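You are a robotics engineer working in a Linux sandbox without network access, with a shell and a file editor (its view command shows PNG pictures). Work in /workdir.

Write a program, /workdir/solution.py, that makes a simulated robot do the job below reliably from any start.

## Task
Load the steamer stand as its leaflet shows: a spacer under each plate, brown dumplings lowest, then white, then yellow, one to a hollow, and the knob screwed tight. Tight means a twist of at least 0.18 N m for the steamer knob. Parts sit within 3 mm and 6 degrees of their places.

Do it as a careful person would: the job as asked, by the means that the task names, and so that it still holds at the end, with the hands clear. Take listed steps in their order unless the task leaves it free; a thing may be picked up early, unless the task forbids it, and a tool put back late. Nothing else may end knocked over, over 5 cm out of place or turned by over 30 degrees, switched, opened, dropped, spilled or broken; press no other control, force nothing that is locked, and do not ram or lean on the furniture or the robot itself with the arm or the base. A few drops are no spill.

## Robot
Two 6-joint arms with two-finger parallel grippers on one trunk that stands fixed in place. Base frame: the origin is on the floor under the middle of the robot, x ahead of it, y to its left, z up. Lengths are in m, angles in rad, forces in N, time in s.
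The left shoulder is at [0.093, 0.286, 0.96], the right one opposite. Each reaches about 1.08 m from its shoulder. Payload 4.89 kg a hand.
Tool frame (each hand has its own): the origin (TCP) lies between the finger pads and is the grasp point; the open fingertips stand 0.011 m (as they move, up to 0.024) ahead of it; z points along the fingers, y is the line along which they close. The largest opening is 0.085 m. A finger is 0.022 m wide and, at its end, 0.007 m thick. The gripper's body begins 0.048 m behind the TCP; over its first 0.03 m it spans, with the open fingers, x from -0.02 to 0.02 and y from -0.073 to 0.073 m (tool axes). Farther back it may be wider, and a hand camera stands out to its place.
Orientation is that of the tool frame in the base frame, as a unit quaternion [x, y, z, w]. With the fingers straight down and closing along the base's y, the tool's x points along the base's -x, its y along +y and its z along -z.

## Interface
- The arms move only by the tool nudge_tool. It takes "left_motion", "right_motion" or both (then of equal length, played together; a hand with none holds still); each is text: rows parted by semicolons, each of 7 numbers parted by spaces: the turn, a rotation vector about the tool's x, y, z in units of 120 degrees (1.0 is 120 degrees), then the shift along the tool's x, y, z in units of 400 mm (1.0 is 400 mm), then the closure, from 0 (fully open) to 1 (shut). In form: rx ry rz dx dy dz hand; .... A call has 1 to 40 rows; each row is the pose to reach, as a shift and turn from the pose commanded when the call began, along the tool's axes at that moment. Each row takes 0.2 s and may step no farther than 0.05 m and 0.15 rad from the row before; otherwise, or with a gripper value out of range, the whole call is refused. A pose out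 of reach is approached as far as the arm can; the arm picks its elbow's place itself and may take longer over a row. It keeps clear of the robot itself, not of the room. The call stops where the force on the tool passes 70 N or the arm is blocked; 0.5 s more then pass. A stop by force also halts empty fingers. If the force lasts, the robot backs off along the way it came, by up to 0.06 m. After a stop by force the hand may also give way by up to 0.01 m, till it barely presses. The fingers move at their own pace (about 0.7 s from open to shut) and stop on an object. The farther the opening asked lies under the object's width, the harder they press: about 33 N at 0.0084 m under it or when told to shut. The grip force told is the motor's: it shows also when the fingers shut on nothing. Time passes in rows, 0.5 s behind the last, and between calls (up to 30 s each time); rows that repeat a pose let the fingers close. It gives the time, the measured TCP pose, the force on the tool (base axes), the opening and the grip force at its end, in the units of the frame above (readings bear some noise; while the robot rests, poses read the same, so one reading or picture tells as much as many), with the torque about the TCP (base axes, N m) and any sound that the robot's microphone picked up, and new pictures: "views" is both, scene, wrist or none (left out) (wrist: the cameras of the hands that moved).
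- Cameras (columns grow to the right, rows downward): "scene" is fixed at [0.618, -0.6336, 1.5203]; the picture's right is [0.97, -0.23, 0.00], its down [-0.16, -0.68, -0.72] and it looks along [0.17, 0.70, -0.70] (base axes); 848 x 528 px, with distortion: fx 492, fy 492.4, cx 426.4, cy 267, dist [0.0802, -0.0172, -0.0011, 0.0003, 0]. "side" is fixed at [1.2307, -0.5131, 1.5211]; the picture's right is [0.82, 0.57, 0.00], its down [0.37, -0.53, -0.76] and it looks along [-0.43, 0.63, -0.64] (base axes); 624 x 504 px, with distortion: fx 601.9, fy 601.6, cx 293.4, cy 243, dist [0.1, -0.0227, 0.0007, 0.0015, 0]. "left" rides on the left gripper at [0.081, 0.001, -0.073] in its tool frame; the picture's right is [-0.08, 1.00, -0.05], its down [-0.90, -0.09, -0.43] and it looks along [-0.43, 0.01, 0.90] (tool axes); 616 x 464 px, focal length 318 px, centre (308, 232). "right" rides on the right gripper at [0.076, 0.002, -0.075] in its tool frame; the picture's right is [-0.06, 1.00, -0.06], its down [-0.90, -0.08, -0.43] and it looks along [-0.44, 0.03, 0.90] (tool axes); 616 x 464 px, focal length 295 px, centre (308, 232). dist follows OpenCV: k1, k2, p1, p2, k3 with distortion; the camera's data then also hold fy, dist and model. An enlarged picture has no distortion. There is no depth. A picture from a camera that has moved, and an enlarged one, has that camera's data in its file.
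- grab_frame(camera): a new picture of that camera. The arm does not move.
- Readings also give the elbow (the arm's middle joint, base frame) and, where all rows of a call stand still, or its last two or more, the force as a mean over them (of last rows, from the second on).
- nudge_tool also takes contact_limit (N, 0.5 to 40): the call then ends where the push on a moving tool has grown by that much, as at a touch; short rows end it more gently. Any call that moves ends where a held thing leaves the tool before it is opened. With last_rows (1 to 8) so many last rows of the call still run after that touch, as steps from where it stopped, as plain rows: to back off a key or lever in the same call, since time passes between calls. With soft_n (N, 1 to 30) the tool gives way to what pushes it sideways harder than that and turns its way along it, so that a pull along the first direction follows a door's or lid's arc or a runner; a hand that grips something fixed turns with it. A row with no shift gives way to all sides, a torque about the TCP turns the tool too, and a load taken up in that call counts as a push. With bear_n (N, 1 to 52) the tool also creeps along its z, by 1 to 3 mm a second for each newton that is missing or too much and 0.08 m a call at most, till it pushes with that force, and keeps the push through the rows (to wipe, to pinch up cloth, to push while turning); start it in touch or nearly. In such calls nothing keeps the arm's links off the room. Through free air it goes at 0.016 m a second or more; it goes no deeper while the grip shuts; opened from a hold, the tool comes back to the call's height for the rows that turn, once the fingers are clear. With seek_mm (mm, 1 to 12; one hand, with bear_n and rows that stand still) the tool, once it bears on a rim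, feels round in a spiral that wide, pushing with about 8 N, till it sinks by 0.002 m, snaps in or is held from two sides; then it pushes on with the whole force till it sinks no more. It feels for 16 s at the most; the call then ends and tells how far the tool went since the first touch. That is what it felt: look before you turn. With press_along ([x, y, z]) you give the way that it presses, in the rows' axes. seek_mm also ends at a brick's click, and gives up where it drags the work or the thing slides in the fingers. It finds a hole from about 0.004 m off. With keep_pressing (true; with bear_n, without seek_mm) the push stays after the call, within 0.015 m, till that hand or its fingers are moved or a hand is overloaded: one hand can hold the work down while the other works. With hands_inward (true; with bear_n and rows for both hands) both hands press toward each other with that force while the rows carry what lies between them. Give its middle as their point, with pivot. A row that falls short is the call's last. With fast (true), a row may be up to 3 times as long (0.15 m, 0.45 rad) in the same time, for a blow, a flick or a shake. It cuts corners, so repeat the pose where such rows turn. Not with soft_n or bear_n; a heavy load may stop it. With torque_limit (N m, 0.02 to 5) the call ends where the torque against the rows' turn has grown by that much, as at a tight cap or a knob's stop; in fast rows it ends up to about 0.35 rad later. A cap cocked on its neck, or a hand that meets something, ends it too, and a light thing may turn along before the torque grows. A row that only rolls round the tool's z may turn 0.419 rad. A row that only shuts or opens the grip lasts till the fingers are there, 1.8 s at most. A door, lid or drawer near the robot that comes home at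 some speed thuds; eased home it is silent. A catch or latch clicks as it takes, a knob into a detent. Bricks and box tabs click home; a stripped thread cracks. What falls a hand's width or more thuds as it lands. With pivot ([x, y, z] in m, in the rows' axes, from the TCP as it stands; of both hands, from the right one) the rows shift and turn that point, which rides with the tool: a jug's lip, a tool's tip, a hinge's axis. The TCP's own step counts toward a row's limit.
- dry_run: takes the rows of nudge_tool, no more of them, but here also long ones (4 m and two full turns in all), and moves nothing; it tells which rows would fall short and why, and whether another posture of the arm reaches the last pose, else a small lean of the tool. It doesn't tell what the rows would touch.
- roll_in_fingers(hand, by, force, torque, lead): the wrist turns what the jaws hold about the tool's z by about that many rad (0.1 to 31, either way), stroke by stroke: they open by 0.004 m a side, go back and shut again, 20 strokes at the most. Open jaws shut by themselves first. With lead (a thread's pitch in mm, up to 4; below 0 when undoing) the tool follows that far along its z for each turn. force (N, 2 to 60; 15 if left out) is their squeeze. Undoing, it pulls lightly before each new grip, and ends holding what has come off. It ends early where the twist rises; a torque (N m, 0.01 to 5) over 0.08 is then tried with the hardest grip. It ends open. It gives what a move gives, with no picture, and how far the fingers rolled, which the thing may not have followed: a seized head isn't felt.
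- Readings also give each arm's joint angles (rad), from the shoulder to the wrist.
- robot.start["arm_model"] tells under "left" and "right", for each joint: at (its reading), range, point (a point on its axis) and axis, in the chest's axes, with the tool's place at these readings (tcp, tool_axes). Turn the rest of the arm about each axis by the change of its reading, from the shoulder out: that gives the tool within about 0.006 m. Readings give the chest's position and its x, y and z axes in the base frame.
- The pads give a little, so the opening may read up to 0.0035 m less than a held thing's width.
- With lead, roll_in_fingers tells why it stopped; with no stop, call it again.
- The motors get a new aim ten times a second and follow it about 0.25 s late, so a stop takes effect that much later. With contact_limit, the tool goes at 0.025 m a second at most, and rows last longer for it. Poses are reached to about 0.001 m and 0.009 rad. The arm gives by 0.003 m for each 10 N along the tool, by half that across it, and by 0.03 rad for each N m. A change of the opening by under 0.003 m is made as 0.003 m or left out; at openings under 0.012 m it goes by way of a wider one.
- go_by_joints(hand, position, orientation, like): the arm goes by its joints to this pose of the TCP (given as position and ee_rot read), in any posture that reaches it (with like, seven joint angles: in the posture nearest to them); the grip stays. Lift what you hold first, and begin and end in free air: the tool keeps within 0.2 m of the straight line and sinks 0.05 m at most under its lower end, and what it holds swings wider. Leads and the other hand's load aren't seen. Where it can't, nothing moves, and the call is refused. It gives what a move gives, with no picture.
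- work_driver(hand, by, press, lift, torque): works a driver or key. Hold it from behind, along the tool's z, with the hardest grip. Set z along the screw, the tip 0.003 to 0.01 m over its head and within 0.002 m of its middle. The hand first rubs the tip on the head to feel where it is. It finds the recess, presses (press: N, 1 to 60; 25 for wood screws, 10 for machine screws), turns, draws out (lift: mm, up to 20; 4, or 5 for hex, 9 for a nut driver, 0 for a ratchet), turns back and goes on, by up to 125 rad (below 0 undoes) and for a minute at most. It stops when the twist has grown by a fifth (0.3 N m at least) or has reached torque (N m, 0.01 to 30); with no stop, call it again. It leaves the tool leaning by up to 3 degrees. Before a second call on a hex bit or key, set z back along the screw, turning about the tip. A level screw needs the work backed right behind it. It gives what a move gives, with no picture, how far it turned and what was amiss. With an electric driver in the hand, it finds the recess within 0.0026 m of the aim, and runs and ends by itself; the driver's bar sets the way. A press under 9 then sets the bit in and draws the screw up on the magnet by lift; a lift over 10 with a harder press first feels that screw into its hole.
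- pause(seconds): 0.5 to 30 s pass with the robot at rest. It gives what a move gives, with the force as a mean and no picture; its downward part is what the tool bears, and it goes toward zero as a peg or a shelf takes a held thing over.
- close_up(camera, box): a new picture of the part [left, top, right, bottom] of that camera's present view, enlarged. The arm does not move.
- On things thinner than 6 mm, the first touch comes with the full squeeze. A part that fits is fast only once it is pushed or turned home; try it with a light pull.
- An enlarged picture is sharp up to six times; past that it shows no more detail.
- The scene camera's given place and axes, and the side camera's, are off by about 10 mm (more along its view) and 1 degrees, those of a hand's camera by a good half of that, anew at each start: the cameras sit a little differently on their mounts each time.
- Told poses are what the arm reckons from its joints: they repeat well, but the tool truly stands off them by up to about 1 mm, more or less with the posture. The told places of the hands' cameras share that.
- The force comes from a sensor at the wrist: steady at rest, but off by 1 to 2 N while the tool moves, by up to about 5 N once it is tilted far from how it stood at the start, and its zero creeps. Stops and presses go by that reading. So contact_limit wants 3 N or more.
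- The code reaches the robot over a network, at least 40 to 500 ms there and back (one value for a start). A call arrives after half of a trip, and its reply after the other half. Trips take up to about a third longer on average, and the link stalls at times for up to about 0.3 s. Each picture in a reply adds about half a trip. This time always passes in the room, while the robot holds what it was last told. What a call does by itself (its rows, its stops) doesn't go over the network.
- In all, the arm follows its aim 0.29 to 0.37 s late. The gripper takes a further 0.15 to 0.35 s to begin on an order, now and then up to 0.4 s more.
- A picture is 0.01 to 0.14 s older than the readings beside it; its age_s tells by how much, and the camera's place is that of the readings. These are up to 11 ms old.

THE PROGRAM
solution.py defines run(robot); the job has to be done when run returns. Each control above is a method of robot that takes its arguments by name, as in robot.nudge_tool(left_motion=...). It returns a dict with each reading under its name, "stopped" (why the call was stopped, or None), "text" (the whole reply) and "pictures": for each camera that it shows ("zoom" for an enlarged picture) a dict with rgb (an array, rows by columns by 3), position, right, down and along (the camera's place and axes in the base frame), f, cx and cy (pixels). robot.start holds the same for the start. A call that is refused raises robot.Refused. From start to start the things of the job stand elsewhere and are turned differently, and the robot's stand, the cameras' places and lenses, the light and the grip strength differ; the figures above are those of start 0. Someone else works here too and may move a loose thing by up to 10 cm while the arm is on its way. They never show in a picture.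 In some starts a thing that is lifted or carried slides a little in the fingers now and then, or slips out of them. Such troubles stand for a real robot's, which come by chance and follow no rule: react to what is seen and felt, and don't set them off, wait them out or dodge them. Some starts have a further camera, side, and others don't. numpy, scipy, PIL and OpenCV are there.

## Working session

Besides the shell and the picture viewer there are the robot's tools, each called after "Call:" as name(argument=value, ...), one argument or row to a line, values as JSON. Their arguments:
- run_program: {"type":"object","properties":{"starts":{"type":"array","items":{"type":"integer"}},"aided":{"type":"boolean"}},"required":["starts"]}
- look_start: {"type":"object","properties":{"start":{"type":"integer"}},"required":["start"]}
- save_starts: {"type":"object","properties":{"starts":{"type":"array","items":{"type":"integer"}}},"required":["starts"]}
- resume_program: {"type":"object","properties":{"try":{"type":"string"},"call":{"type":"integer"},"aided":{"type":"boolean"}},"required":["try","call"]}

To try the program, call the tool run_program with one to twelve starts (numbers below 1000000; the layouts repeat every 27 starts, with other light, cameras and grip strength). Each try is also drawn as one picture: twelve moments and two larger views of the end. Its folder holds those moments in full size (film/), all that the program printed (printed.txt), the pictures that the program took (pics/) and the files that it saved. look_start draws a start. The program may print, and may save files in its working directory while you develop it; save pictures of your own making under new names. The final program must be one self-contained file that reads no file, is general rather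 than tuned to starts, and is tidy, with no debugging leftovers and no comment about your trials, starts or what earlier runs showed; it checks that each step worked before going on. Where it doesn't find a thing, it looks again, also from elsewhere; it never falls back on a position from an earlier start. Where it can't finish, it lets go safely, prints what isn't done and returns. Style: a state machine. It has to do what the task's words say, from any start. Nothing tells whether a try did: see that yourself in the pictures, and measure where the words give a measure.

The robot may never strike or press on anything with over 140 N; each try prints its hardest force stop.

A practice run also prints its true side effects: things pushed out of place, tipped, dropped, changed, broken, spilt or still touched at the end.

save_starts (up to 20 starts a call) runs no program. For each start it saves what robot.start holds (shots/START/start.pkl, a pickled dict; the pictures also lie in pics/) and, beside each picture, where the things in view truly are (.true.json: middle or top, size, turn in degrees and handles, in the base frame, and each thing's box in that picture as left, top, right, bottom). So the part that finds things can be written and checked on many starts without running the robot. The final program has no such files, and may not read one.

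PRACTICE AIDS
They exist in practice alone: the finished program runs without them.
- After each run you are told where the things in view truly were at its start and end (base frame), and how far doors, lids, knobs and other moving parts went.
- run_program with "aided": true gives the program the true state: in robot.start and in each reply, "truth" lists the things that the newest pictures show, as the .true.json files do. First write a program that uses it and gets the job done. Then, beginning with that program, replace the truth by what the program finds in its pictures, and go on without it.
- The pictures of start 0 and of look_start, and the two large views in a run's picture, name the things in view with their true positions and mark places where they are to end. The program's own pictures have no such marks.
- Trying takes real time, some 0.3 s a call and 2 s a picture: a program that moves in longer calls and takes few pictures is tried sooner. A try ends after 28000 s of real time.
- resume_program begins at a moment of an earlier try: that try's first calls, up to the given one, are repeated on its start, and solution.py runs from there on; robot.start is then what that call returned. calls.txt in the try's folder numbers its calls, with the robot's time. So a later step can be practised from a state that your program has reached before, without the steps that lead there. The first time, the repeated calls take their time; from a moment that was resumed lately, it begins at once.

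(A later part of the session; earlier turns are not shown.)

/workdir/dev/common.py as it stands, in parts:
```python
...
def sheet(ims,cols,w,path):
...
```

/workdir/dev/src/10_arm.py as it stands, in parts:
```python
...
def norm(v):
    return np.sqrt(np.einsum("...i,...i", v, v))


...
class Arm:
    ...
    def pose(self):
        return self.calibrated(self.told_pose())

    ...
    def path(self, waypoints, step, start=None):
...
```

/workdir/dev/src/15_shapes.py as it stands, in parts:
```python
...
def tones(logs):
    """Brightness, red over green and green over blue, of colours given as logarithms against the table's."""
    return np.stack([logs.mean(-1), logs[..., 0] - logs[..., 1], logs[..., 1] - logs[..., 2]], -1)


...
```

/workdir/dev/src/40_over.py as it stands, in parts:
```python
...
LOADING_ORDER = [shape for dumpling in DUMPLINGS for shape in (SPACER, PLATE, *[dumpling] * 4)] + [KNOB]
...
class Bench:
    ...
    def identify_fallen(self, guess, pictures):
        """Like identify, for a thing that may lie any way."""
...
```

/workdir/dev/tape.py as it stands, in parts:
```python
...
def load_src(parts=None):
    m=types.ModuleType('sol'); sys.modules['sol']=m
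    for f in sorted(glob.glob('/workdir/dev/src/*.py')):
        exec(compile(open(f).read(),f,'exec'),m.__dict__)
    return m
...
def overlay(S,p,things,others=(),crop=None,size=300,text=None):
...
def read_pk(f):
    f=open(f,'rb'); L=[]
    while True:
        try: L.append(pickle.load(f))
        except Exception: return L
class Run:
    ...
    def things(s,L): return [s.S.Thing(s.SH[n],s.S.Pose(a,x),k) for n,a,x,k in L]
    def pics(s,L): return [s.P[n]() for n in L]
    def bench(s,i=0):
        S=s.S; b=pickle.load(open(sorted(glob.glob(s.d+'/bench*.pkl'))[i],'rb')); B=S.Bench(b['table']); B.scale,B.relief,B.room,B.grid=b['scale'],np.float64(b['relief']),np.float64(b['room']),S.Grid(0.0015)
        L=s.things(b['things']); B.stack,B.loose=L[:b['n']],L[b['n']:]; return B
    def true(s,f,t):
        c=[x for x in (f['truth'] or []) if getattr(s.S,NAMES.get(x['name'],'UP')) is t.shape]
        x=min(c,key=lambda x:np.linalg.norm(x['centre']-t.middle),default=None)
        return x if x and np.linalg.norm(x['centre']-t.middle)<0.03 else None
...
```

Call:
run_program(
  starts=[75,76,77,78,79,80],
  aided=true,
)

```text
start 75: the program ran to its end; ended at 1945 s after 1165 calls; force stops 0; side effects: ds knob went on too early; picture: runs/044_start75/film.png
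truly, at the start (base frame, m): steamer stand middle [0.858, -0.108, 0.826], turned -7.0 degrees; spacer tube middle [1.009, -0.201, 0.747], turned -137.0 degrees; steamer plate middle [0.737, 0.075, 0.75], turned -50.0 degrees; jaggery dumpling middle [0.738, -0.301, 0.751], turned -13.0 degrees; jaggery dumpling middle [0.787, -0.263, 0.751], turned -160.0 degrees; jaggery dumpling middle [0.802, -0.307, 0.751], turned 68.0 degrees; jaggery dumpling middle [0.872, -0.303, 0.751], turned -86.0 degrees; spacer tube middle [0.703, -0.063, 0.747], turned -3.0 degrees; steamer plate middle [0.775, 0.334, 0.75], turned -48.0 degrees; rice dumpling middle [0.734, -0.244, 0.755], turned 19.0 degrees; rice dumpling middle [0.847, -0.448, 0.755], turned -111.0 degrees; rice dumpling middle [0.792, -0.368, 0.755], turned 167.0 degrees; rice dumpling middle [0.806, -0.425, 0.755], turned -23.0 degrees; spacer tube middle [0.742, -0.525, 0.747], turned 79.0 degrees; steamer plate middle [0.918, 0.089, 0.75], turned -39.0 degrees; saffron dumpling middle [0.876, -0.25, 0.757], turned 130.0 degrees
truly, at the end (base frame, m): steamer stand middle [0.829, -0.105, 0.826], turned -7.0 degrees; spacer tube middle [0.905, -0.138, 0.745], turned -93.0 degrees; steamer plate middle [0.829, -0.105, 0.835], turned -86.0 degrees; jaggery dumpling middle [0.87, -0.093, 0.783], turned -74.0 degrees; jaggery dumpling middle [0.841, -0.145, 0.783], turned -72.0 degrees; jaggery dumpling middle [0.79, -0.114, 0.783], turned 69.0 degrees; jaggery dumpling middle [0.818, -0.065, 0.783], turned -124.0 degrees; spacer tube middle [0.829, -0.104, 0.81], turned -3.0 degrees; steamer plate middle [0.829, -0.104, 0.784], turned -75.0 degrees; rice dumpling middle [0.826, -0.063, 0.839], turned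 83.0 degrees; rice dumpling middle [0.833, -0.145, 0.839], turned 28.0 degrees; rice dumpling middle [0.871, -0.102, 0.839], turned -173.0 degrees; rice dumpling middle [0.787, -0.107, 0.839], turned 10.0 degrees; spacer tube middle [0.829, -0.105, 0.759], turned 113.0 degrees; steamer plate middle [0.918, 0.089, 0.75], turned -39.0 degrees; saffron dumpling middle [0.876, -0.252, 0.757], turned 130.0 degrees
carry: the brown dumpling is not in the fingers
carry: the brown dumpling is not in the fingers
lift: the brown dumpling is not in the fingers
carry: the spacer is not in the fingers
plan: no loose spacer is seen
plan: no loose spacer is seen
plan: no loose spacer is seen
plan: no loose spacer is seen
plan: no loose spacer is seen
Not done: the knob is not tight; still to load: spacer, plate, yellow dumpling, yellow dumpling, yellow dumpling, yellow dumpling, knob.

start 76: the program ran to its end; ended at 1263 s after 679 calls; force stops 0; side effects: none; picture: runs/044_start76/film.png
truly, at the start (base frame, m): steamer stand middle [0.755, -0.085, 0.832], turned -87.0 degrees; spacer tube middle [0.621, -0.357, 0.755], turned 31.0 degrees; steamer plate middle [0.767, 0.129, 0.758], turned -48.0 degrees; jaggery dumpling middle [0.725, -0.188, 0.759], turned 18.0 degrees; jaggery dumpling middle [0.771, -0.31, 0.759], turned -36.0 degrees; jaggery dumpling middle [0.855, -0.218, 0.759], turned -47.0 degrees; jaggery dumpling middle [0.8, -0.212, 0.759], turned 135.0 degrees; spacer tube middle [0.922, -0.328, 0.755], turned 103.0 degrees; steamer plate middle [0.795, 0.336, 0.758], turned -16.0 degrees; rice dumpling middle [0.785, -0.366, 0.763], turned -28.0 degrees; rice dumpling middle [0.844, -0.314, 0.763], turned -66.0 degrees;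 rice dumpling middle [0.841, -0.27, 0.763], turned 100.0 degrees; rice dumpling middle [0.727, -0.326, 0.763], turned -169.0 degrees; spacer tube middle [0.647, -0.164, 0.755], turned 54.0 degrees; steamer plate middle [0.997, 0.182, 0.758], turned -1.0 degrees; saffron dumpling middle [0.845, -0.373, 0.765], turned 3.0 degrees
truly, at the end (base frame, m): steamer stand middle [0.756, -0.084, 0.832], turned -154.0 degrees; spacer tube middle [0.756, -0.085, 0.767], turned -6.0 degrees; steamer plate middle [0.756, -0.085, 0.841], turned -112.0 degrees; jaggery dumpling middle [0.771, -0.047, 0.791], turned -94.0 degrees; jaggery dumpling middle [0.741, -0.123, 0.791], turned -118.0 degrees; jaggery dumpling middle [0.718, -0.07, 0.791], turned -145.0 degrees; jaggery dumpling middle [0.792, -0.1, 0.791], turned 9.0 degrees; spacer tube middle [0.756, -0.085, 0.866], turned 59.0 degrees; steamer plate middle [0.756, -0.085, 0.791], turned -112.0 degrees; rice dumpling middle [0.794, -0.1, 0.845], turned -82.0 degrees; rice dumpling middle [0.772, -0.048, 0.845], turned -104.0 degrees; rice dumpling middle [0.742, -0.121, 0.845], turned 17.0 degrees; rice dumpling middle [0.72, -0.069, 0.845], turned 94.0 degrees; spacer tube middle [0.756, -0.085, 0.816], turned -13.0 degrees; steamer plate middle [0.756, -0.084, 0.891], turned -113.0 degrees; saffron dumpling middle [0.77, -0.048, 0.897], turned -65.0 degrees
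approach: the white dumpling is not where it was
Done: the stand is loaded and the knob is tight.

start 77: the program ran to its end; ended at 1059 s after 683 calls; force stops 0; side effects: none; picture: runs/044_start77/film.png
truly, at the start (base frame, m): steamer stand middle [0.9, 0.248, 0.83], turned 16.0 degrees; spacer tube middle [0.764, 0.075, 0.746], turned -80.0 degrees; steamer plate middle [0.729, 0.301, 0.749], turned 172.0 degrees; jaggery dumpling middle [0.666, -0.1, 0.749], turned 136.0 degrees; jaggery dumpling middle [0.821, -0.051, 0.749], turned -36.0 degrees; jaggery dumpling middle [0.812, -0.214, 0.749], turned 44.0 degrees; jaggery dumpling middle [0.756, -0.125, 0.749], turned 79.0 degrees; spacer tube middle [0.751, 0.194, 0.746], turned -150.0 degrees; steamer plate middle [0.718, 0.529, 0.749], turned -143.0 degrees; rice dumpling middle [0.854, -0.131, 0.754], turned -139.0 degrees; rice dumpling middle [0.746, -0.235, 0.754], turned 118.0 degrees; rice dumpling middle [0.803, -0.149, 0.754], turned -120.0 degrees; rice dumpling middle [0.691, -0.14, 0.754], turned -158.0 degrees; spacer tube middle [0.695, 0.177, 0.746], turned 38.0 degrees; steamer plate middle [0.982, 0.515, 0.749], turned 172.0 degrees; saffron dumpling middle [0.77, -0.021, 0.756], turned 81.0 degrees
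truly, at the end (base frame, m): steamer stand middle [0.845, 0.135, 0.83], turned 0.0 degrees; spacer tube middle [0.845, 0.135, 0.868], turned -95.0 degrees; steamer plate middle [0.844, 0.135, 0.84], turned 179.0 degrees; jaggery dumpling middle [0.888, 0.135, 0.785], turned -148.0 degrees; jaggery dumpling middle [0.844, 0.178, 0.785], turned -111.0 degrees; jaggery dumpling middle [0.845, 0.09, 0.785], turned 147.0 degrees; jaggery dumpling middle [0.801, 0.134, 0.785], turned 111.0 degrees; spacer tube middle [0.844, 0.135, 0.813], turned -129.0 degrees; steamer plate middle [0.845, 0.135, 0.786], turned 180.0 degrees; rice dumpling middle [0.844, 0.092, 0.844], turned -155.0 degrees; rice dumpling middle [0.888, 0.134, 0.844], turned 14.0 degrees; rice dumpling middle [0.802, 0.135, 0.844], turned -106.0 degrees; rice dumpling middle [0.845, 0.178, 0.844], turned -173.0 degrees; spacer tube middle [0.845, 0.135, 0.758], turned 56.0 degrees; steamer plate middle [0.844, 0.135, 0.895], turned 179.0 degrees; saffron dumpling middle [0.801, 0.136, 0.901], turned 124.0 degrees
Done: the stand is loaded and the knob is tight.

start 78: the program ran to its end; ended at 1151 s after 670 calls; force stops 0; side effects: none; picture: runs/044_start78/film.png
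truly, at the start (base frame, m): steamer stand middle [0.857, -0.073, 0.829], turned 170.0 degrees; spacer tube middle [0.741, -0.046, 0.747], turned 175.0 degrees; steamer plate middle [0.699, 0.138, 0.75], turned -59.0 degrees; jaggery dumpling middle [0.883, -0.397, 0.75], turned -36.0 degrees; jaggery dumpling middle [0.858, -0.26, 0.75], turned -1.0 degrees; jaggery dumpling middle [0.912, -0.254, 0.75], turned 52.0 degrees; jaggery dumpling middle [0.922, -0.2, 0.75], turned -113.0 degrees; spacer tube middle [0.695, -0.246, 0.747], turned 77.0 degrees; steamer plate middle [0.699, 0.404, 0.75], turned 5.0 degrees; rice dumpling middle [0.977, -0.245, 0.754], turned 95.0 degrees; rice dumpling middle [0.987, -0.397, 0.754], turned 17.0 degrees; rice dumpling middle [0.937, -0.304, 0.754], turned -98.0 degrees; rice dumpling middle [0.936, -0.367, 0.754], turned 79.0 degrees; spacer tube middle [1.01, -0.456, 0.747], turned 158.0 degrees; steamer plate middle [0.957, 0.241, 0.75], turned 144.0 degrees; saffron dumpling middle [0.979, -0.176, 0.757], turned 138.0 degrees
truly, at the end (base frame, m): steamer stand middle [0.725, -0.15, 0.829], turned 176.0 degrees; spacer tube middle [0.726, -0.15, 0.759], turned 162.0 degrees; steamer plate middle [0.725, -0.15, 0.839], turned -47.0 degrees; jaggery dumpling middle [0.756, -0.12, 0.784], turned -22.0 degrees; jaggery dumpling middle [0.695, -0.118, 0.784], turned -5.0 degrees; jaggery dumpling middle [0.695, -0.179, 0.784], turned 114.0 degrees; jaggery dumpling middle [0.754, -0.18, 0.784], turned 22.0 degrees; spacer tube middle [0.726, -0.15, 0.866], turned 15.0 degrees; steamer plate middle [0.725, -0.15, 0.785], turned -46.0 degrees; rice dumpling middle [0.696, -0.118, 0.842], turned 95.0 degrees; rice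 dumpling middle [0.755, -0.18, 0.842], turned 106.0 degrees; rice dumpling middle [0.756, -0.12, 0.842], turned -85.0 degrees; rice dumpling middle [0.695, -0.179, 0.842], turned 94.0 degrees; spacer tube middle [0.726, -0.15, 0.812], turned 160.0 degrees; steamer plate middle [0.725, -0.15, 0.892], turned 135.0 degrees; saffron dumpling middle [0.754, -0.18, 0.898], turned -117.0 degrees
Done: the stand is loaded and the knob is tight.

start 79: the program ran to its end; ended at 1220 s after 688 calls; force stops 0; side effects: none; picture: runs/044_start79/film.png
truly, at the start (base frame, m): steamer stand middle [0.882, -0.004, 0.838], turned -1.0 degrees; spacer tube middle [0.769, -0.029, 0.755], turned -87.0 degrees; steamer plate middle [0.799, 0.233, 0.758], turned -37.0 degrees; jaggery dumpling middle [0.829, -0.119, 0.758], turned 29.0 degrees; jaggery dumpling middle [0.79, -0.158, 0.758], turned 121.0 degrees; jaggery dumpling middle [0.763, -0.205, 0.758], turned -17.0 degrees; jaggery dumpling middle [0.742, -0.258, 0.758], turned -83.0 degrees; spacer tube middle [0.82, -0.375, 0.755], turned -35.0 degrees; steamer plate middle [0.835, 0.48, 0.758], turned 151.0 degrees; rice dumpling middle [0.887, -0.226, 0.763], turned 95.0 degrees; rice dumpling middle [0.842, -0.183, 0.763], turned 29.0 degrees; rice dumpling middle [0.815, -0.239, 0.763], turned 118.0 degrees; rice dumpling middle [0.802, -0.289, 0.763], turned -128.0 degrees; spacer tube middle [0.689, -0.23, 0.755], turned 80.0 degrees; steamer plate middle [1.006, 0.256, 0.758], turned -176.0 degrees; saffron dumpling middle [0.926, -0.186, 0.765], turned 3.0 degrees
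truly, at the end (base frame, m): steamer stand middle [0.74, 0.076, 0.838], turned -8.0 degrees; spacer tube middle [0.74, 0.075, 0.875], turned -146.0 degrees; steamer plate middle [0.74, 0.076, 0.794], turned -45.0 degrees; jaggery dumpling middle [0.771, 0.107, 0.793], turned 14.0 degrees; jaggery dumpling middle [0.771, 0.045, 0.793], turned -119.0 degrees; jaggery dumpling middle [0.709, 0.107, 0.793], turned -32.0 degrees; jaggery dumpling middle [0.709, 0.046, 0.793], turned -98.0 degrees; spacer tube middle [0.74, 0.076, 0.821], turned -14.0 degrees; steamer plate middle [0.741, 0.076, 0.848], turned 134.0 degrees; rice dumpling middle [0.772, 0.106, 0.852], turned 125.0 degrees; rice dumpling middle [0.71, 0.045, 0.852], turned 57.0 degrees; rice dumpling middle [0.771, 0.045, 0.852], turned 177.0 degrees; rice dumpling middle [0.71, 0.107, 0.852], turned -54.0 degrees; spacer tube middle [0.74, 0.076, 0.767], turned 94.0 degrees; steamer plate middle [0.74, 0.076, 0.902], turned 134.0 degrees; saffron dumpling middle [0.771, 0.105, 0.908], turned 62.0 degrees
Done: the stand is loaded and the knob is tight.

start 80: the program ran to its end; ended at 1397 s after 667 calls; force stops 0; side effects: none; picture: runs/044_start80/film.png
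truly, at the start (base frame, m): steamer stand middle [0.778, 0.096, 0.838], turned 164.0 degrees; spacer tube middle [0.94, 0.058, 0.757], turned 89.0 degrees; steamer plate middle [0.678, 0.282, 0.76], turned -56.0 degrees; jaggery dumpling middle [0.83, -0.224, 0.76], turned -103.0 degrees; jaggery dumpling middle [0.812, -0.16, 0.76], turned -89.0 degrees; jaggery dumpling middle [0.822, -0.031, 0.76], turned -87.0 degrees; jaggery dumpling middle [0.721, -0.118, 0.76], turned 63.0 degrees; spacer tube middle [0.687, -0.317, 0.757], turned 165.0 degrees; steamer plate middle [0.699, 0.53, 0.76], turned -50.0 degrees; rice dumpling middle [0.78, -0.052, 0.764], turned 136.0 degrees; rice dumpling middle [0.871, -0.178, 0.764], turned -122.0 degrees; rice dumpling middle [0.767, -0.244, 0.764], turned -39.0 degrees; rice dumpling middle [0.745, -0.164, 0.764], turned -121.0 degrees; spacer tube middle [0.733, -0.298, 0.757], turned -130.0 degrees; steamer plate middle [0.871, 0.402, 0.76], turned -35.0 degrees; saffron dumpling middle [0.729, -0.067, 0.766], turned -25.0 degrees
truly, at the end (base frame, m): steamer stand middle [0.74, 0.075, 0.838], turned 154.0 degrees; spacer tube middle [0.74, 0.075, 0.874], turned 110.0 degrees; steamer plate middle [0.74, 0.075, 0.795], turned -99.0 degrees; jaggery dumpling middle [0.733, 0.034, 0.794], turned 7.0 degrees; jaggery dumpling middle [0.699, 0.081, 0.794], turned -116.0 degrees; jaggery dumpling middle [0.782, 0.068, 0.794], turned 54.0 degrees; jaggery dumpling middle [0.747, 0.117, 0.794], turned 68.0 degrees; spacer tube middle [0.74, 0.074, 0.768], turned 177.0 degrees; steamer plate middle [0.74, 0.075, 0.847], turned -100.0 degrees; rice dumpling middle [0.747, 0.117, 0.851], turned 65.0 degrees; rice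 dumpling middle [0.732, 0.034, 0.851], turned -100.0 degrees; rice dumpling middle [0.782, 0.067, 0.851], turned -19.0 degrees; rice dumpling middle [0.698, 0.083, 0.851], turned -116.0 degrees; spacer tube middle [0.74, 0.075, 0.821], turned -109.0 degrees; steamer plate middle [0.74, 0.075, 0.9], turned -100.0 degrees; saffron dumpling middle [0.781, 0.067, 0.906], turned -80.0 degrees
Done: the stand is loaded and the knob is tight.
```

```bash
cd /workdir/runs/044_start75; grep -nE '^(SURVEY|PEER|EXAMINE|ALIGN|SCREW|PUT)|!!|scrutin|INJ|load cpu|aside' log.txt | cut -c1-120 | head -120
```

```text
61:EXAMINE  #65 t=44.3
65:  scrutinised brown dumpling q0.84 5 pics tilt 1 truth: d=[-0.4  1.  -0. ] tilt=0
67:   right stand [ 0.858 -0.107  0.826] att [10. -0.  0.] aside [ 0.83  -0.105  0.736] cpu 3.0
88:   right knob [ 0.983 -0.365  0.754] att [-0. 15.  0.] aside [ 0.68  -0.18   0.736] cpu 3.4
108:   right spacer [ 0.742 -0.524  0.747] att [-20.  38.   0.] load cpu 3.5
133:   left plate [0.775 0.334 0.75 ] att [ 2. 38.  0.] load cpu 0.3
161:   right brown dumpling [ 0.738 -0.301  0.75 ] att [-0.  8.  0.] load cpu 2.2
177:  !! Setback('the brown dumpling is not in the fingers')
179:SURVEY  #195 t=305.1
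209:EXAMINE  #249 t=359.7
213:  scrutinised brown dumpling q0.91 5 pics tilt 0 truth: d=[0.1 0.8 0.6] tilt=0
215:   right brown dumpling [ 0.802 -0.307  0.75 ] att [-30.   8.   0.] load cpu 2.4
242:   right brown dumpling [ 0.787 -0.262  0.75 ] att [-30.   8.   0.] load cpu 2.0
268:   right brown dumpling [ 0.873 -0.302  0.75 ] att [-0.  8.  0.] load cpu 1.2
292:   right brown dumpling [ 0.784 -0.187  0.747] att [75.  8.  0.] load cpu 0.6
306:  !! Setback('the brown dumpling is not in the fingers')
308:SURVEY  #381 t=561.2
335:EXAMINE  #435 t=616.2
339:  scrutinised brown dumpling q0.85 5 pics tilt 0 truth: d=[-0.4 -0.   0.6] tilt=0
341:   right brown dumpling [ 0.805 -0.19   0.747] att [75.  8.  0.] load cpu 1.4
351:  !! Setback('the brown dumpling is not in the fingers')
353:SURVEY  #470 t=688.5
380:EXAMINE  #524 t=743.4
384:  scrutinised brown dumpling q0.89 5 pics tilt 0 truth: d=[-0.3  0.4  0.6] tilt=0
386:   right brown dumpling [ 0.802 -0.202  0.747] att [75. -8.  0.] load cpu 0.6
409:   right spacer [ 0.703 -0.062  0.747] att [20. 38.  0.] load cpu 0.2
434:   left plate [0.737 0.075 0.75 ] att [-10.  38.   0.] load cpu 0.2
456:  INJECTED SKEW
457:ALIGN  #608 t=893.4
468:   right white dumpling [ 0.792 -0.369  0.755] att [-0. -0.  0.] load cpu 1.9
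493:   right white dumpling [ 0.805 -0.426  0.755] att [-15.  -0.   0.] load cpu 1.3
518:   right white dumpling [ 0.733 -0.245  0.755] att [-0. -0.  0.] load cpu 1.0
541:   right white dumpling [ 0.846 -0.449  0.755] att [-90.   8.   0.] load cpu 0.6
564:   right spacer [ 1.008 -0.201  0.747] att [40. 35.  0.] load cpu 0.1
578:  !! Setback('the spacer is not in the fingers')
580:SURVEY  #758 t=1095.7
634:EXAMINE  #812 t=1152.8
639:  scrutinised spacer q0.33 5 pics tilt 52 
641:PEER  #822 t=1202.9
703:EXAMINE  #836 t=1234.2
707:  scrutinised spacer q0.36 3 pics tilt 0 truth: d=[ 2.7 -0.6  2.4] tilt=90
709:  !! Setback('no loose spacer is seen')
711:SURVEY  #842 t=1275.7
765:EXAMINE  #896 t=1335.2
770:  scrutinised spacer q0.29 5 pics tilt 53 
772:PEER  #906 t=1381.9
834:EXAMINE  #920 t=1412.8
838:  scrutinised spacer q0.36 3 pics tilt 0 truth: d=[  0.5 -11.8   2.4] tilt=90
840:EXAMINE  #926 t=1452.5
845:  scrutinised spacer q0.06 0 pics tilt 0 
847:  !! Setback('no loose spacer is seen')
849:SURVEY  #926 t=1452.5
903:PEER  #980 t=1511.1
965:EXAMINE  #994 t=1561.5
970:  scrutinised spacer q0.36 1 pics tilt 0 
972:EXAMINE  #996 t=1594.3
977:  scrutinised spacer q0.06 0 pics tilt 0 
979:EXAMINE  #996 t=1594.3
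983:  scrutinised spacer q0.36 3 pics tilt 0 truth: d=[ 2.5 -2.2  2.4] tilt=90
985:  !! Setback('no loose spacer is seen')
987:SURVEY  #1002 t=1604.8
1041:PEER  #1056 t=1663.5
1103:EXAMINE  #1070 t=1714.2
1108:  scrutinised spacer q0.44 1 pics tilt 0 
1110:EXAMINE  #1072 t=1747.1
1115:  scrutinised spacer q0.06 0 pics tilt 0 
1117:EXAMINE  #1072 t=1747.1
1121:  scrutinised spacer q0.39 3 pics tilt 0 truth: d=[ 1.5 -0.4  2.4] tilt=90
1123:  !! Setback('no loose spacer is seen')
1125:SURVEY  #1078 t=1757.7
1179:EXAMINE  #1132 t=1816.5
1184:  scrutinised spacer q0.29 5 pics tilt 50 
1186:PEER  #1142 t=1862.9
1248:EXAMINE  #1156 t=1893.9
1253:  scrutinised spacer q0.38 1 pics tilt 0 
1255:EXAMINE  #1158 t=1927.1
1259:  scrutinised spacer q0.36 3 pics tilt 0 truth: d=[  0.4 -11.7   2.4] tilt=90
1261:  !! Setback('no loose spacer is seen')
```

View /workdir/runs/044_start75/film.png

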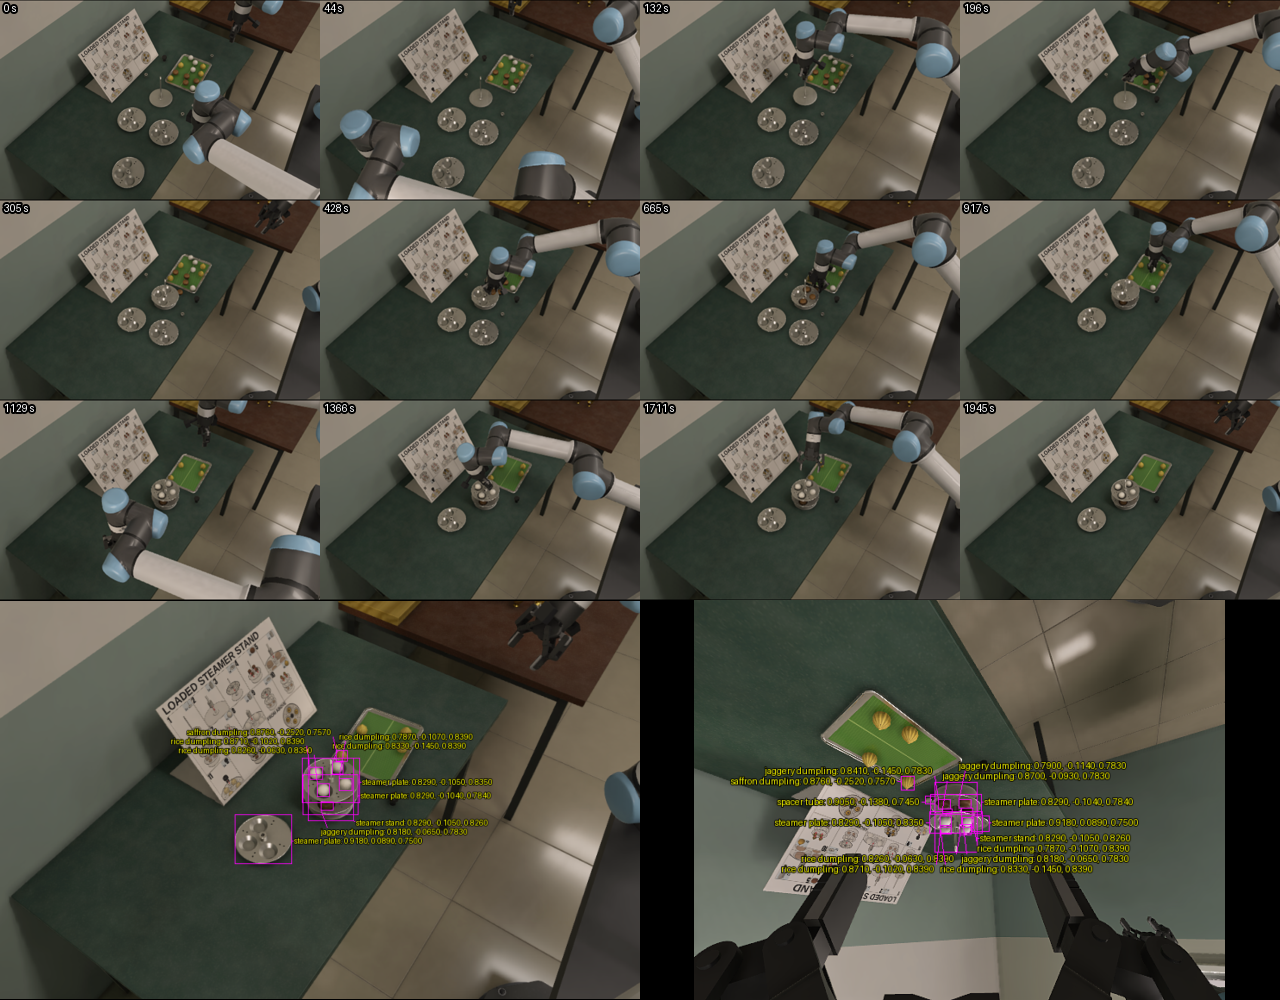

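```bash
cd /workdir/dev; grep -l "too early" ../runs/*/printed.txt ../runs/*/calls.txt; cat ../runs/044_start75/printed.txt | head -3; python - <<'EOF'
from tape import *
T=read_pk('/workdir/runs/044_start75/tape.pkl'); last=None
for n,name,kw,rep in T:
    for x in rep.get('truth') or []:
        if 'knob' in x['name'] and (last is None or np.linalg.norm(np.subtract(x['centre'],last))>0.004): print(n,x); last=x['centre']
    if any('knob' in x['name'] for x in rep.get('truth') or []): m=n
print(m,last)
EOF
sed -n '88,107p;455,466p;564,579p' ../runs/044_start75/log.txt | cut -c1-200; grep -L "^Done" ../runs/0[2-4]*/printed.txt | cut -d/ -f3 | tr '\n' ' '
```

```text
carry: the brown dumpling is not in the fingers
carry: the brown dumpling is not in the fingers
lift: the brown dumpling is not in the fingers
   right knob [ 0.983 -0.365  0.754] att [-0. 15.  0.] aside [ 0.68  -0.18   0.736] cpu 3.4
APPROACH  #94 t=137.5
  fit70 knob q=0.72 at [ 0.9824 -0.3653  0.7536] moved [-0.2  0.1  0. ] tilt 0.0 
GRASP  #97 t=147.1
  fit71 knob q=0.74 at [ 0.9825 -0.3653  0.7536] moved [ 0.1 -0.   0. ] tilt 0.0 
  fit72 knob q=0.77 at [ 0.9826 -0.3653  0.7536] moved [ 0.2 -0.1  0. ] tilt 0.0 
   gap 30.0 squeeze 32.4 force [-0.2, -0.3, 0.7] att [ 0.2 15.   0. ]
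LIFT  #100 t=152.8
  fit73 knob q=0.77 at [ 0.9823 -0.3656  0.7784] moved [ 0.3 -0.2 -0.7] tilt 0.0 
  fit74 knob q=0.76 at [ 0.9831 -0.3656  0.7778] moved [ 1.1 -0.2 -1.2] tilt 0.3 
CARRY  #103 t=154.8
  fit75 knob q=0.79 at [ 0.6805 -0.1785  0.7936] moved [ 0.2  0.3 -0.2] tilt 0.2 
  fit76 knob q=0.79 at [ 0.6808 -0.1785  0.7934] moved [ 0.5  0.3 -0.4] tilt 0.2 
   gap 30.0 squeeze 32.9 force [-0.1, -0.1, 0.3] att [14.9 15.1  0.2]
LOWER  #107 t=160.9
   gap 30.0 squeeze 32.8 force [0.4, 0.2, 0.3] att [14.9 15.1  0.2]
   placed off by [-0.31  0.23  0.48] aim [-0.06  0.05  0.42]
RELEASE  #108 t=163.4
INSPECT  #110 t=166.7
PLAN  #110 t=166.7
   placed off by [-1.57 -0.16  0.19] aim [-1.59  0.06  0.06]
  INJECTED SKEW
ALIGN  #608 t=893.4
  fit277 plate q=0.35 at [ 0.83   -0.1047  0.8355] moved [-0.6 -0.4  0. ] tilt 0.0 truth: d=[1.  0.3 0.5] tilt=1
RELEASE  #610 t=893.4
INSPECT  #612 t=897.3
  fit278 stand+8 q=0.51 at [ 0.8289 -0.1046  0.8261] moved [-1.7 -0.3  0. ] tilt 0.0 truth: d=[-0.1  0.4  0.1] tilt=0
  fit279 plate q=0.58 at [ 0.8289 -0.1046  0.8355] moved [ 0. -0.  0.] tilt 0.0 truth: d=[-0.1  0.4  0.5] tilt=0
  fit280 white  q=0.28 at [ 0.8684 -0.102   0.839 ] moved [-1.6 -0.2  0. ] tilt 0.0 
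  fit281 white  q=0.29 at [ 0.8229 -0.0616  0.839 ] moved [-3.3  1.8  0. ] tilt 0.0 
  fit282 white  q=0.21 at [ 0.7886 -0.1085  0.839 ] moved [ 0.9 -1.2  0. ] tilt 0.0 
  fit283 white  q=0.28 at [ 0.831  -0.1444  0.839 ] moved [-0.6  1.3  0. ] tilt 0.0 
   right spacer [ 1.008 -0.201  0.747] att [40. 35.  0.] load cpu 0.1
APPROACH  #744 t=1072.0
  fit328 spacer q=0.84 at [ 1.009  -0.2007  0.7474] moved [0.7 0.2 0. ] tilt 0.0 truth: d=[-0.   0.3  0.4] tilt=0
GRASP  #747 t=1077.6
  fit329 spacer q=0.78 at [ 1.0089 -0.2007  0.7474] moved [-0.1 -0.   0. ] tilt 0.0 truth: d=[-0.1  0.3  0.4] tilt=0
  fit330 spacer q=0.78 at [ 1.0084 -0.201   0.7474] moved [-0.6 -0.2  0. ] tilt 0.0 truth: d=[-0.6  0.   0.4] tilt=0
   gap 18.8 squeeze 32.9 force [-0.1, 0.0, 0.8] att [39.9 35.1  0.3]
LIFT  #750 t=1083.5
  fit331 spacer q=0.76 at [ 1.0096 -0.2004  0.7724] moved [ 0.2  0.2 -0. ] tilt 0.5 truth: d=[-0.4  0.6  0.4] tilt=0
  fit332 spacer q=0.76 at [ 1.0097 -0.2004  0.7724] moved [ 0.3  0.3 -0. ] tilt 0.5 truth: d=[-0.3  0.6  0.4] tilt=0
CARRY  #753 t=1085.6
   #754 nudge_tool t=1088.2: heard: thud | stopped in row 6 (right hand): the held thing left the tool
  fit333 spacer q=0.27 at [ 1.0099 -0.2017  0.9496] moved [ 0.4 -1.4 -0.6] tilt 0.5 
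  fit334 spacer q=0.25 at [ 1.0042 -0.205   0.9456] moved [-5.3 -4.7 -4.6] tilt 4.3 
  !! Setback('the spacer is not in the fingers')
RECOVER  #756 t=1088.2
020_start2 022_start1 022_start2 023_start15 023_start17 023_start22 023_start4 024_start17 025_start17 026_start17 027_start17 028_start10 028_start11 028_start12 028_start13 028_start17 028_start4 029_start12 030_start12 032_start18 032_start19 032_start23 032_start25 032_start26 033_start27 033_start28 033_start29 033_start30 033_start31 033_start32 034_start28 034_start29 036_start42 037_start49 037_start50 037_start51 037_start54 037_start55 037_start56 041_start59 044_start75 Traceback (most recent call last):
  File "<stdin>", line 7, in <module>
NameError: name 'm' is not defined
```

```bash
cd /workdir; printf 'def run(robot):\n    robot.pause(seconds=0.5)\n' > solution.py
```

```text
(no output)
```

Call:
resume_program(
  try="044_start75",
  call=112,
  aided=true,
)

```text
start 75: the program ran to its end; ended at 177 s after 1 calls; force stops 0; side effects: none; picture: runs/045_start75/film.png
truly, at the start (base frame, m): steamer stand middle [0.858, -0.108, 0.826], turned -7.0 degrees; spacer tube middle [1.009, -0.201, 0.747], turned -137.0 degrees; steamer plate middle [0.737, 0.075, 0.75], turned -50.0 degrees; jaggery dumpling middle [0.738, -0.301, 0.751], turned -13.0 degrees; jaggery dumpling middle [0.787, -0.263, 0.751], turned -160.0 degrees; jaggery dumpling middle [0.802, -0.307, 0.751], turned 68.0 degrees; jaggery dumpling middle [0.872, -0.303, 0.751], turned -86.0 degrees; spacer tube middle [0.703, -0.063, 0.747], turned -3.0 degrees; steamer plate middle [0.775, 0.334, 0.75], turned -48.0 degrees; rice dumpling middle [0.734, -0.244, 0.755], turned 19.0 degrees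; rice dumpling middle [0.847, -0.448, 0.755], turned -111.0 degrees; rice dumpling middle [0.792, -0.368, 0.755], turned 167.0 degrees; rice dumpling middle [0.806, -0.425, 0.755], turned -23.0 degrees; spacer tube middle [0.742, -0.525, 0.747], turned 79.0 degrees; steamer plate middle [0.918, 0.089, 0.75], turned -39.0 degrees; saffron dumpling middle [0.876, -0.25, 0.757], turned 130.0 degrees
truly, at the end (base frame, m): steamer stand middle [0.83, -0.105, 0.826], turned -6.0 degrees; spacer tube middle [1.009, -0.201, 0.747], turned -137.0 degrees; steamer plate middle [0.737, 0.075, 0.75], turned -50.0 degrees; jaggery dumpling middle [0.738, -0.301, 0.751], turned -13.0 degrees; jaggery dumpling middle [0.787, -0.263, 0.751], turned -160.0 degrees; jaggery dumpling middle [0.802, -0.307, 0.751], turned 68.0 degrees; jaggery dumpling middle [0.872, -0.303, 0.751], turned -86.0 degrees; spacer tube middle [0.703, -0.063, 0.747], turned -3.0 degrees; steamer plate middle [0.775, 0.334, 0.75], turned -48.0 degrees; rice dumpling middle [0.734, -0.244, 0.755], turned 19.0 degrees; rice dumpling middle [0.847, -0.448, 0.755], turned -111.0 degrees; rice dumpling middle [0.792, -0.368, 0.755], turned 167.0 degrees; rice dumpling middle [0.806, -0.425, 0.755], turned -23.0 degrees; spacer tube middle [0.742, -0.525, 0.747], turned 79.0 degrees; steamer plate middle [0.918, 0.089, 0.75], turned -39.0 degrees; saffron dumpling middle [0.876, -0.25, 0.757], turned 130.0 degrees
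```

Call:
resume_program(
  try="044_start75",
  call=744,
  aided=true,
)

```text
start 75: the program ran to its end; ended at 1057 s after 1 calls; force stops 2, the hardest at 85 N; side effects: ds knob went on too early; picture: runs/046_start75/film.png
truly, at the start (base frame, m): steamer stand middle [0.858, -0.108, 0.826], turned -7.0 degrees; spacer tube middle [1.009, -0.201, 0.747], turned -137.0 degrees; steamer plate middle [0.737, 0.075, 0.75], turned -50.0 degrees; jaggery dumpling middle [0.738, -0.301, 0.751], turned -13.0 degrees; jaggery dumpling middle [0.787, -0.263, 0.751], turned -160.0 degrees; jaggery dumpling middle [0.802, -0.307, 0.751], turned 68.0 degrees; jaggery dumpling middle [0.872, -0.303, 0.751], turned -86.0 degrees; spacer tube middle [0.703, -0.063, 0.747], turned -3.0 degrees; steamer plate middle [0.775, 0.334, 0.75], turned -48.0 degrees; rice dumpling middle [0.734, -0.244, 0.755], turned 19.0 degrees; rice dumpling middle [0.847, -0.448, 0.755], turned -111.0 degrees; rice dumpling middle [0.792, -0.368, 0.755], turned 167.0 degrees; rice dumpling middle [0.806, -0.425, 0.755], turned -23.0 degrees; spacer tube middle [0.742, -0.525, 0.747], turned 79.0 degrees; steamer plate middle [0.918, 0.089, 0.75], turned -39.0 degrees; saffron dumpling middle [0.876, -0.25, 0.757], turned 130.0 degrees
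truly, at the end (base frame, m): steamer stand middle [0.832, -0.105, 0.826], turned -6.0 degrees; spacer tube middle [1.009, -0.201, 0.747], turned -137.0 degrees; steamer plate middle [0.737, 0.075, 0.75], turned -50.0 degrees; jaggery dumpling middle [0.798, -0.102, 0.788], turned -42.0 degrees; jaggery dumpling middle [0.748, -0.315, 0.751], turned -151.0 degrees; jaggery dumpling middle [0.771, -0.356, 0.751], turned 78.0 degrees; jaggery dumpling middle [0.839, -0.34, 0.751], turned -77.0 degrees; spacer tube middle [0.703, -0.063, 0.747], turned -3.0 degrees; steamer plate middle [0.832, -0.105, 0.784], turned -86.0 degrees; rice dumpling middle [0.693, -0.305, 0.755], turned 28.0 degrees; rice dumpling middle [0.838, -0.488, 0.755], turned -101.0 degrees; rice dumpling middle [0.771, -0.418, 0.755], turned 177.0 degrees; rice dumpling middle [0.794, -0.472, 0.755], turned -13.0 degrees; spacer tube middle [0.832, -0.105, 0.759], turned 113.0 degrees; steamer plate middle [0.918, 0.089, 0.75], turned -39.0 degrees; saffron dumpling middle [0.835, -0.287, 0.757], turned 140.0 degrees
```

```bash
cd /workdir/runs; for d in 04[014]_*; do echo -n "$d: "; grep -E 'load cpu|aside' $d/log.txt | awk '{printf "%s%s ", substr($2,1,2), ($0 ~ /aside/ ? "*" : "")}'; echo; done; grep -A4 -h '^ALIGN' 044*/log.txt | grep -E 'ALIGN|plate' | cut -c1-30 | tr '\n' ' '
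```

```text
040_start55: sp* st* kn* sp pl br br br br br br sp pl wh wh wh wh sp sp* sp* sp pl pl ye ye ye ye ye ye ye kn kn 
040_start56: st* sp pl br br br br sp pl wh wh wh wh sp pl ye ye ye ye ye* ye* ye kn kn 
040_start57: kn* sp pl br br br br sp pl wh wh wh wh wh sp pl ye ye ye ye ye ye* ye* ye* ye* ye* ye* ye ye* ye* ye kn kn 
040_start58: st* kn* kn* kn* sp pl br br br br br sp pl wh wh wh wh sp pl ye ye ye ye ye ye ye ye ye* ye* ye* ye* ye ye kn kn 
041_start59: st* sp pl pl br br br br br sp pl wh wh wh wh 
041_start60: st* sp pl br br br br br sp pl wh wh wh wh wh* wh* wh* wh* wh sp pl ye ye ye ye ye ye ye ye ye ye ye kn kn 
041_start61: st* sp pl br br br br br sp pl wh wh wh wh sp pl ye ye ye ye ye* ye* ye ye* ye* ye* ye* ye kn kn 
041_start62: st* sp pl br br br br sp pl pl wh wh wh wh wh* wh* wh* wh* wh sp pl* pl ye ye ye ye ye ye ye ye ye kn kn 
044_start75: st* kn* sp pl br br br br br br br sp pl wh wh wh wh sp 
044_start76: sp pl br br br br sp pl wh wh wh wh wh sp pl ye ye ye ye kn kn 
044_start77: st* sp pl br br br br sp pl wh wh wh wh sp pl ye ye ye ye ye ye kn kn 
044_start78: st* sp pl br br br br sp pl wh wh wh wh sp pl ye ye ye ye ye ye kn kn 
044_start79: st* sp pl br br br br sp pl wh wh wh wh sp pl ye ye ye ye kn kn 
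044_start80: st* sp pl br br br br sp pl wh wh wh wh wh sp pl ye ye ye ye kn kn 
ALIGN  #608 t=893.4   fit277 plate q=0.35 at [ 0.8 ALIGN  #269 t=438.4   fit114 plate q=0.59 at [ 0.7   fit115 plate q=0.58 at [ 0.7 ALIGN  #508 t=829.6   fit213 plate q=0.55 at [ 0.7   fit214 plate q=0.50 at [ 0.7 ALIGN  #304 t=376.6   fit123 plate q=0.63 at [0.84   fit124 plate q=0.60 at [0.84 ALIGN  #493 t=625.2   fit197 plate q=0.54 at [0.84   fit198 plate q=0.57 at [0.84 ALIGN  #304 t=455.2   fit121 plate q=0.55 at [ 0.7   fit122 plate q=0.56 at [ 0.7 ALIGN  #487 t=714.7   fit193 plate q=0.60 at [ 0.7   fit194 plate q=0.59 at [ 0.7 ALIGN  #332 t=512.5   fit125 plate q=0.66 at [0.74   fit126 plate q=0.62 at [0.74 ALIGN  #514 t=785.8   fit198 plate q=0.63 at [0.74   fit199 plate q=0.61 at [0.74 ALIGN  #291 t=546.0   fit123 plate q=0.55 at [0.74   fit124 plate q=0.56 at [0.74 ALIGN  #496 t=908.2   fit205 plate q=0.55 at [0.74   fit206 plate q=0.59 at [0.74 
```

```bash
cd /workdir/dev; sed -n '703,707p' ../runs/044_start75/log.txt; cat > t59.py <<'EOF'
from tape import *
S=load_src(); R=Run(S,sys.argv[1]); ims=[]
for k in sys.argv[2:]:
    f=R.fits[int(k)]; row=[overlay(S,p,R.things(f['out']),R.things(f['others']),crop=2.2 if f['things'][0][0]!='plate' else 1.1,size=380,text='%d q%.2f'%(f['k'],f['q'])) for p in R.pics(f['pics'])][:5]
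    ims+=row
sheet(ims,5,380,'/workdir/pics/a.png')
EOF
python t59.py '044*75' $(sed -n '705p' ../runs/044_start75/log.txt | grep -o 'fit[0-9]*' | tr -d fit) 277
```

```text
EXAMINE  #836 t=1234.2
  fit451 spacer q=0.39 at [ 0.903  -0.1461  0.7465] moved [-1.  -9.   1.9] tilt 155.3 truth: d=[-2.  -8.1  1.5] tilt=90
  fit452 spacer q=0.43 at [ 0.9027 -0.1453  0.7461] moved [-0.3  0.9 -0.3] tilt 24.6 truth: d=[-2.3 -7.3  1.1] tilt=90
  fit453 spacer q=0.30 at [ 0.9077 -0.1386  0.7474] moved [ 3.7 -1.5  0. ] tilt 0.0 truth: d=[ 2.7 -0.6  2.4] tilt=90
  scrutinised spacer q0.36 3 pics tilt 0 truth: d=[ 2.7 -0.6  2.4] tilt=90
```

View /workdir/pics/a.png

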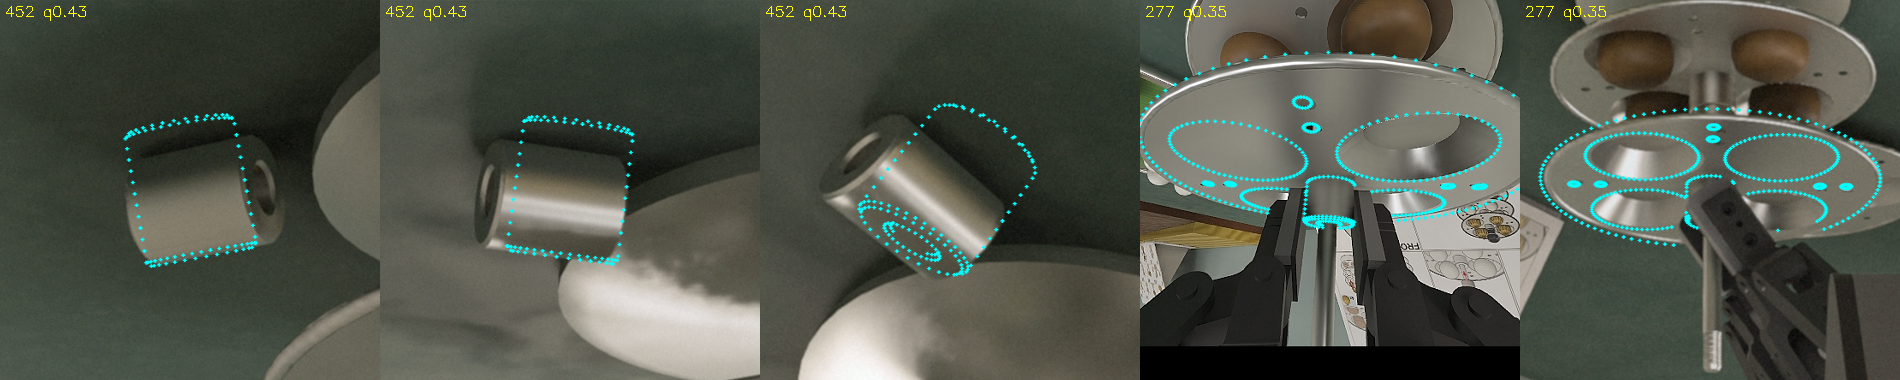

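```bash
cd /workdir/dev; cat > t60.py <<'EOF'
# redo every logged identify_fallen (rough fit) whose guess is near a true thing, or of examine state
from tape import *
import time
S=load_src(); np.set_printoptions(precision=1,suppress=True)
states=sys.argv[2].split(','); tot=0
for d in sorted(sum((glob.glob('/workdir/runs/'+a) for a in sys.argv[1].split(',')),[])):
    if not glob.glob(d+'/bench*.pkl'): continue
    R=Run(S,d); L=[f for f in R.fits.values() if f['state'] in states and len(f['rows'])==6 and abs(f['rows'][0,0]-0.01)<1e-9 and f['pics']]
    L=[f for f in L if f['state']=='examine' or R.true(f,R.things(f['things'])[0])]
    if not L: continue
    R.tones(); B=R.bench(0); out=[]
    for f in L:
        g=R.things(f['things'])[0]; O=R.things(f['others']); n=1
        while n<len(O) and np.linalg.norm((O[n].middle-O[0].middle)[:2])<0.055 and O[n].shape is S.LOADING_ORDER[n-1]: n+=1
        B.stack,B.loose=O[:n],O[n:]; t0=time.time(); q,t=B.identify_fallen(g,R.pics(f['pics'])); tot+=time.time()-t0; x=R.true(f,g)
        out.append('%d%s %.2f t%.0f'%(f['k'],t.shape.name[:2],q,t.pose.tilt/S.DEG)+('/%s d%.0f'%(x['tilt'],1e3*np.linalg.norm(t.middle-x['centre'])) if x else ''))
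    print(os.path.basename(d),' | '.join(out),flush=True)
print('cpu %.0f'%tot)
EOF
(python t60.py '040*,044*75' examine > /tmp/o1.txt &  python t60.py '041*6?' examine > /tmp/o2.txt;  python t60.py '044*75,040*5[58]' survey,peer >> /tmp/o2.txt; wait); cat /tmp/o1.txt /tmp/o2.txt
```

```text
040_start55 105br 0.87 t2/0 d1 | 155br 0.90 t2/180 d1 | 158kn 0.53 t0 | 314sp 0.38 t52 | 318sp 0.23 t49 | 321sp 0.81 t90/90 d1 | 331sp 0.85 t0/180 d1 | 370pl 0.70 t0/0 d1 | 414ye 0.86 t0/0 d1 | 437ye 0.85 t1/0 d1
040_start56 240ye 0.86 t130 | 272ye 0.86 t0
040_start57 169wh 0.89 t74/0 d2 | 266ye 0.88 t0 | 329ye 0.82 t58 | 359ye 0.81 t57 | 363ye 0.79 t130 | 385ye 0.77 t59 | 396ye 0.85 t108 | 407ye 0.85 t0 | 429ye 0.85 t1
040_start58 58kn 0.79 t0 | 69kn 0.79 t0 | 131br 0.87 t1/0 d1 | 323ye 0.86 t130 | 340ye 0.86 t1 | 362ye 0.79 t57 | 373ye 0.90 t0
044_start75 59br 0.84 t1/0 d1 | 139br 0.84 t1/0 d1 | 212br 0.81 t1/0 d1 | 245br 0.83 t3/0 d1 | 388sp 0.33 t52 | 451sp 0.34 t25/90 d8 | 507sp 0.29 t53 | 570sp 0.11 t28/90 d7 | 690sp 0.24 t56 | 697sp 0.29 t24/90 d6 | 813sp 0.10 t59 | 820sp 0.10 t42/90 d7 | 876sp 0.29 t50 | 940sp 0.28 t52 | 943sp 0.15 t27/90 d6
cpu 167
041_start60 113br 0.85 t2/0 d1 | 212wh 0.93 t45/157 d2 | 243wh 0.90 t130/70 d2 | 253wh 0.89 t133/0 d2 | 313ye 0.86 t0 | 352ye 0.83 t0/0 d1 | 374ye 0.84 t0/0 d1
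041_start61 132br 0.39 t62 | 135br 0.49 t49 | 213br 0.22 t66 | 216br -0.05 t87 | 280br 0.83 t18/16 d1 | 537ye 0.63 t76 | 586ye 0.88 t107 | 597ye 0.84 t1 | 652ye 0.82 t129 | 663ye 0.83 t57 | 674ye 0.88 t0
041_start62 145pl 0.61 t0/0 d1 | 203wh 0.90 t23/117 d2 | 235wh 0.89 t119/70 d2 | 245wh 0.90 t120/0 d1 | 312ye 0.86 t0 | 356ye 0.81 t0 | 377ye 0.81 t0
cpu 107
040_start55 293sp 0.45 t89/90 d1
044_start75 447sp 0.26 t26/90 d6 | 449sp 0.62 t91/90 d1 | 566sp 0.29 t25/90 d6 | 568sp 0.62 t90/90 d1 | 685sp 0.28 t25/90 d7 | 687sp 0.62 t90/90 d1 | 808sp 0.14 t28/90 d42 | 810sp 0.64 t89/90 d1 | 935sp 0.13 t24/90 d35 | 937sp 0.61 t90/90 d1
cpu 44
```

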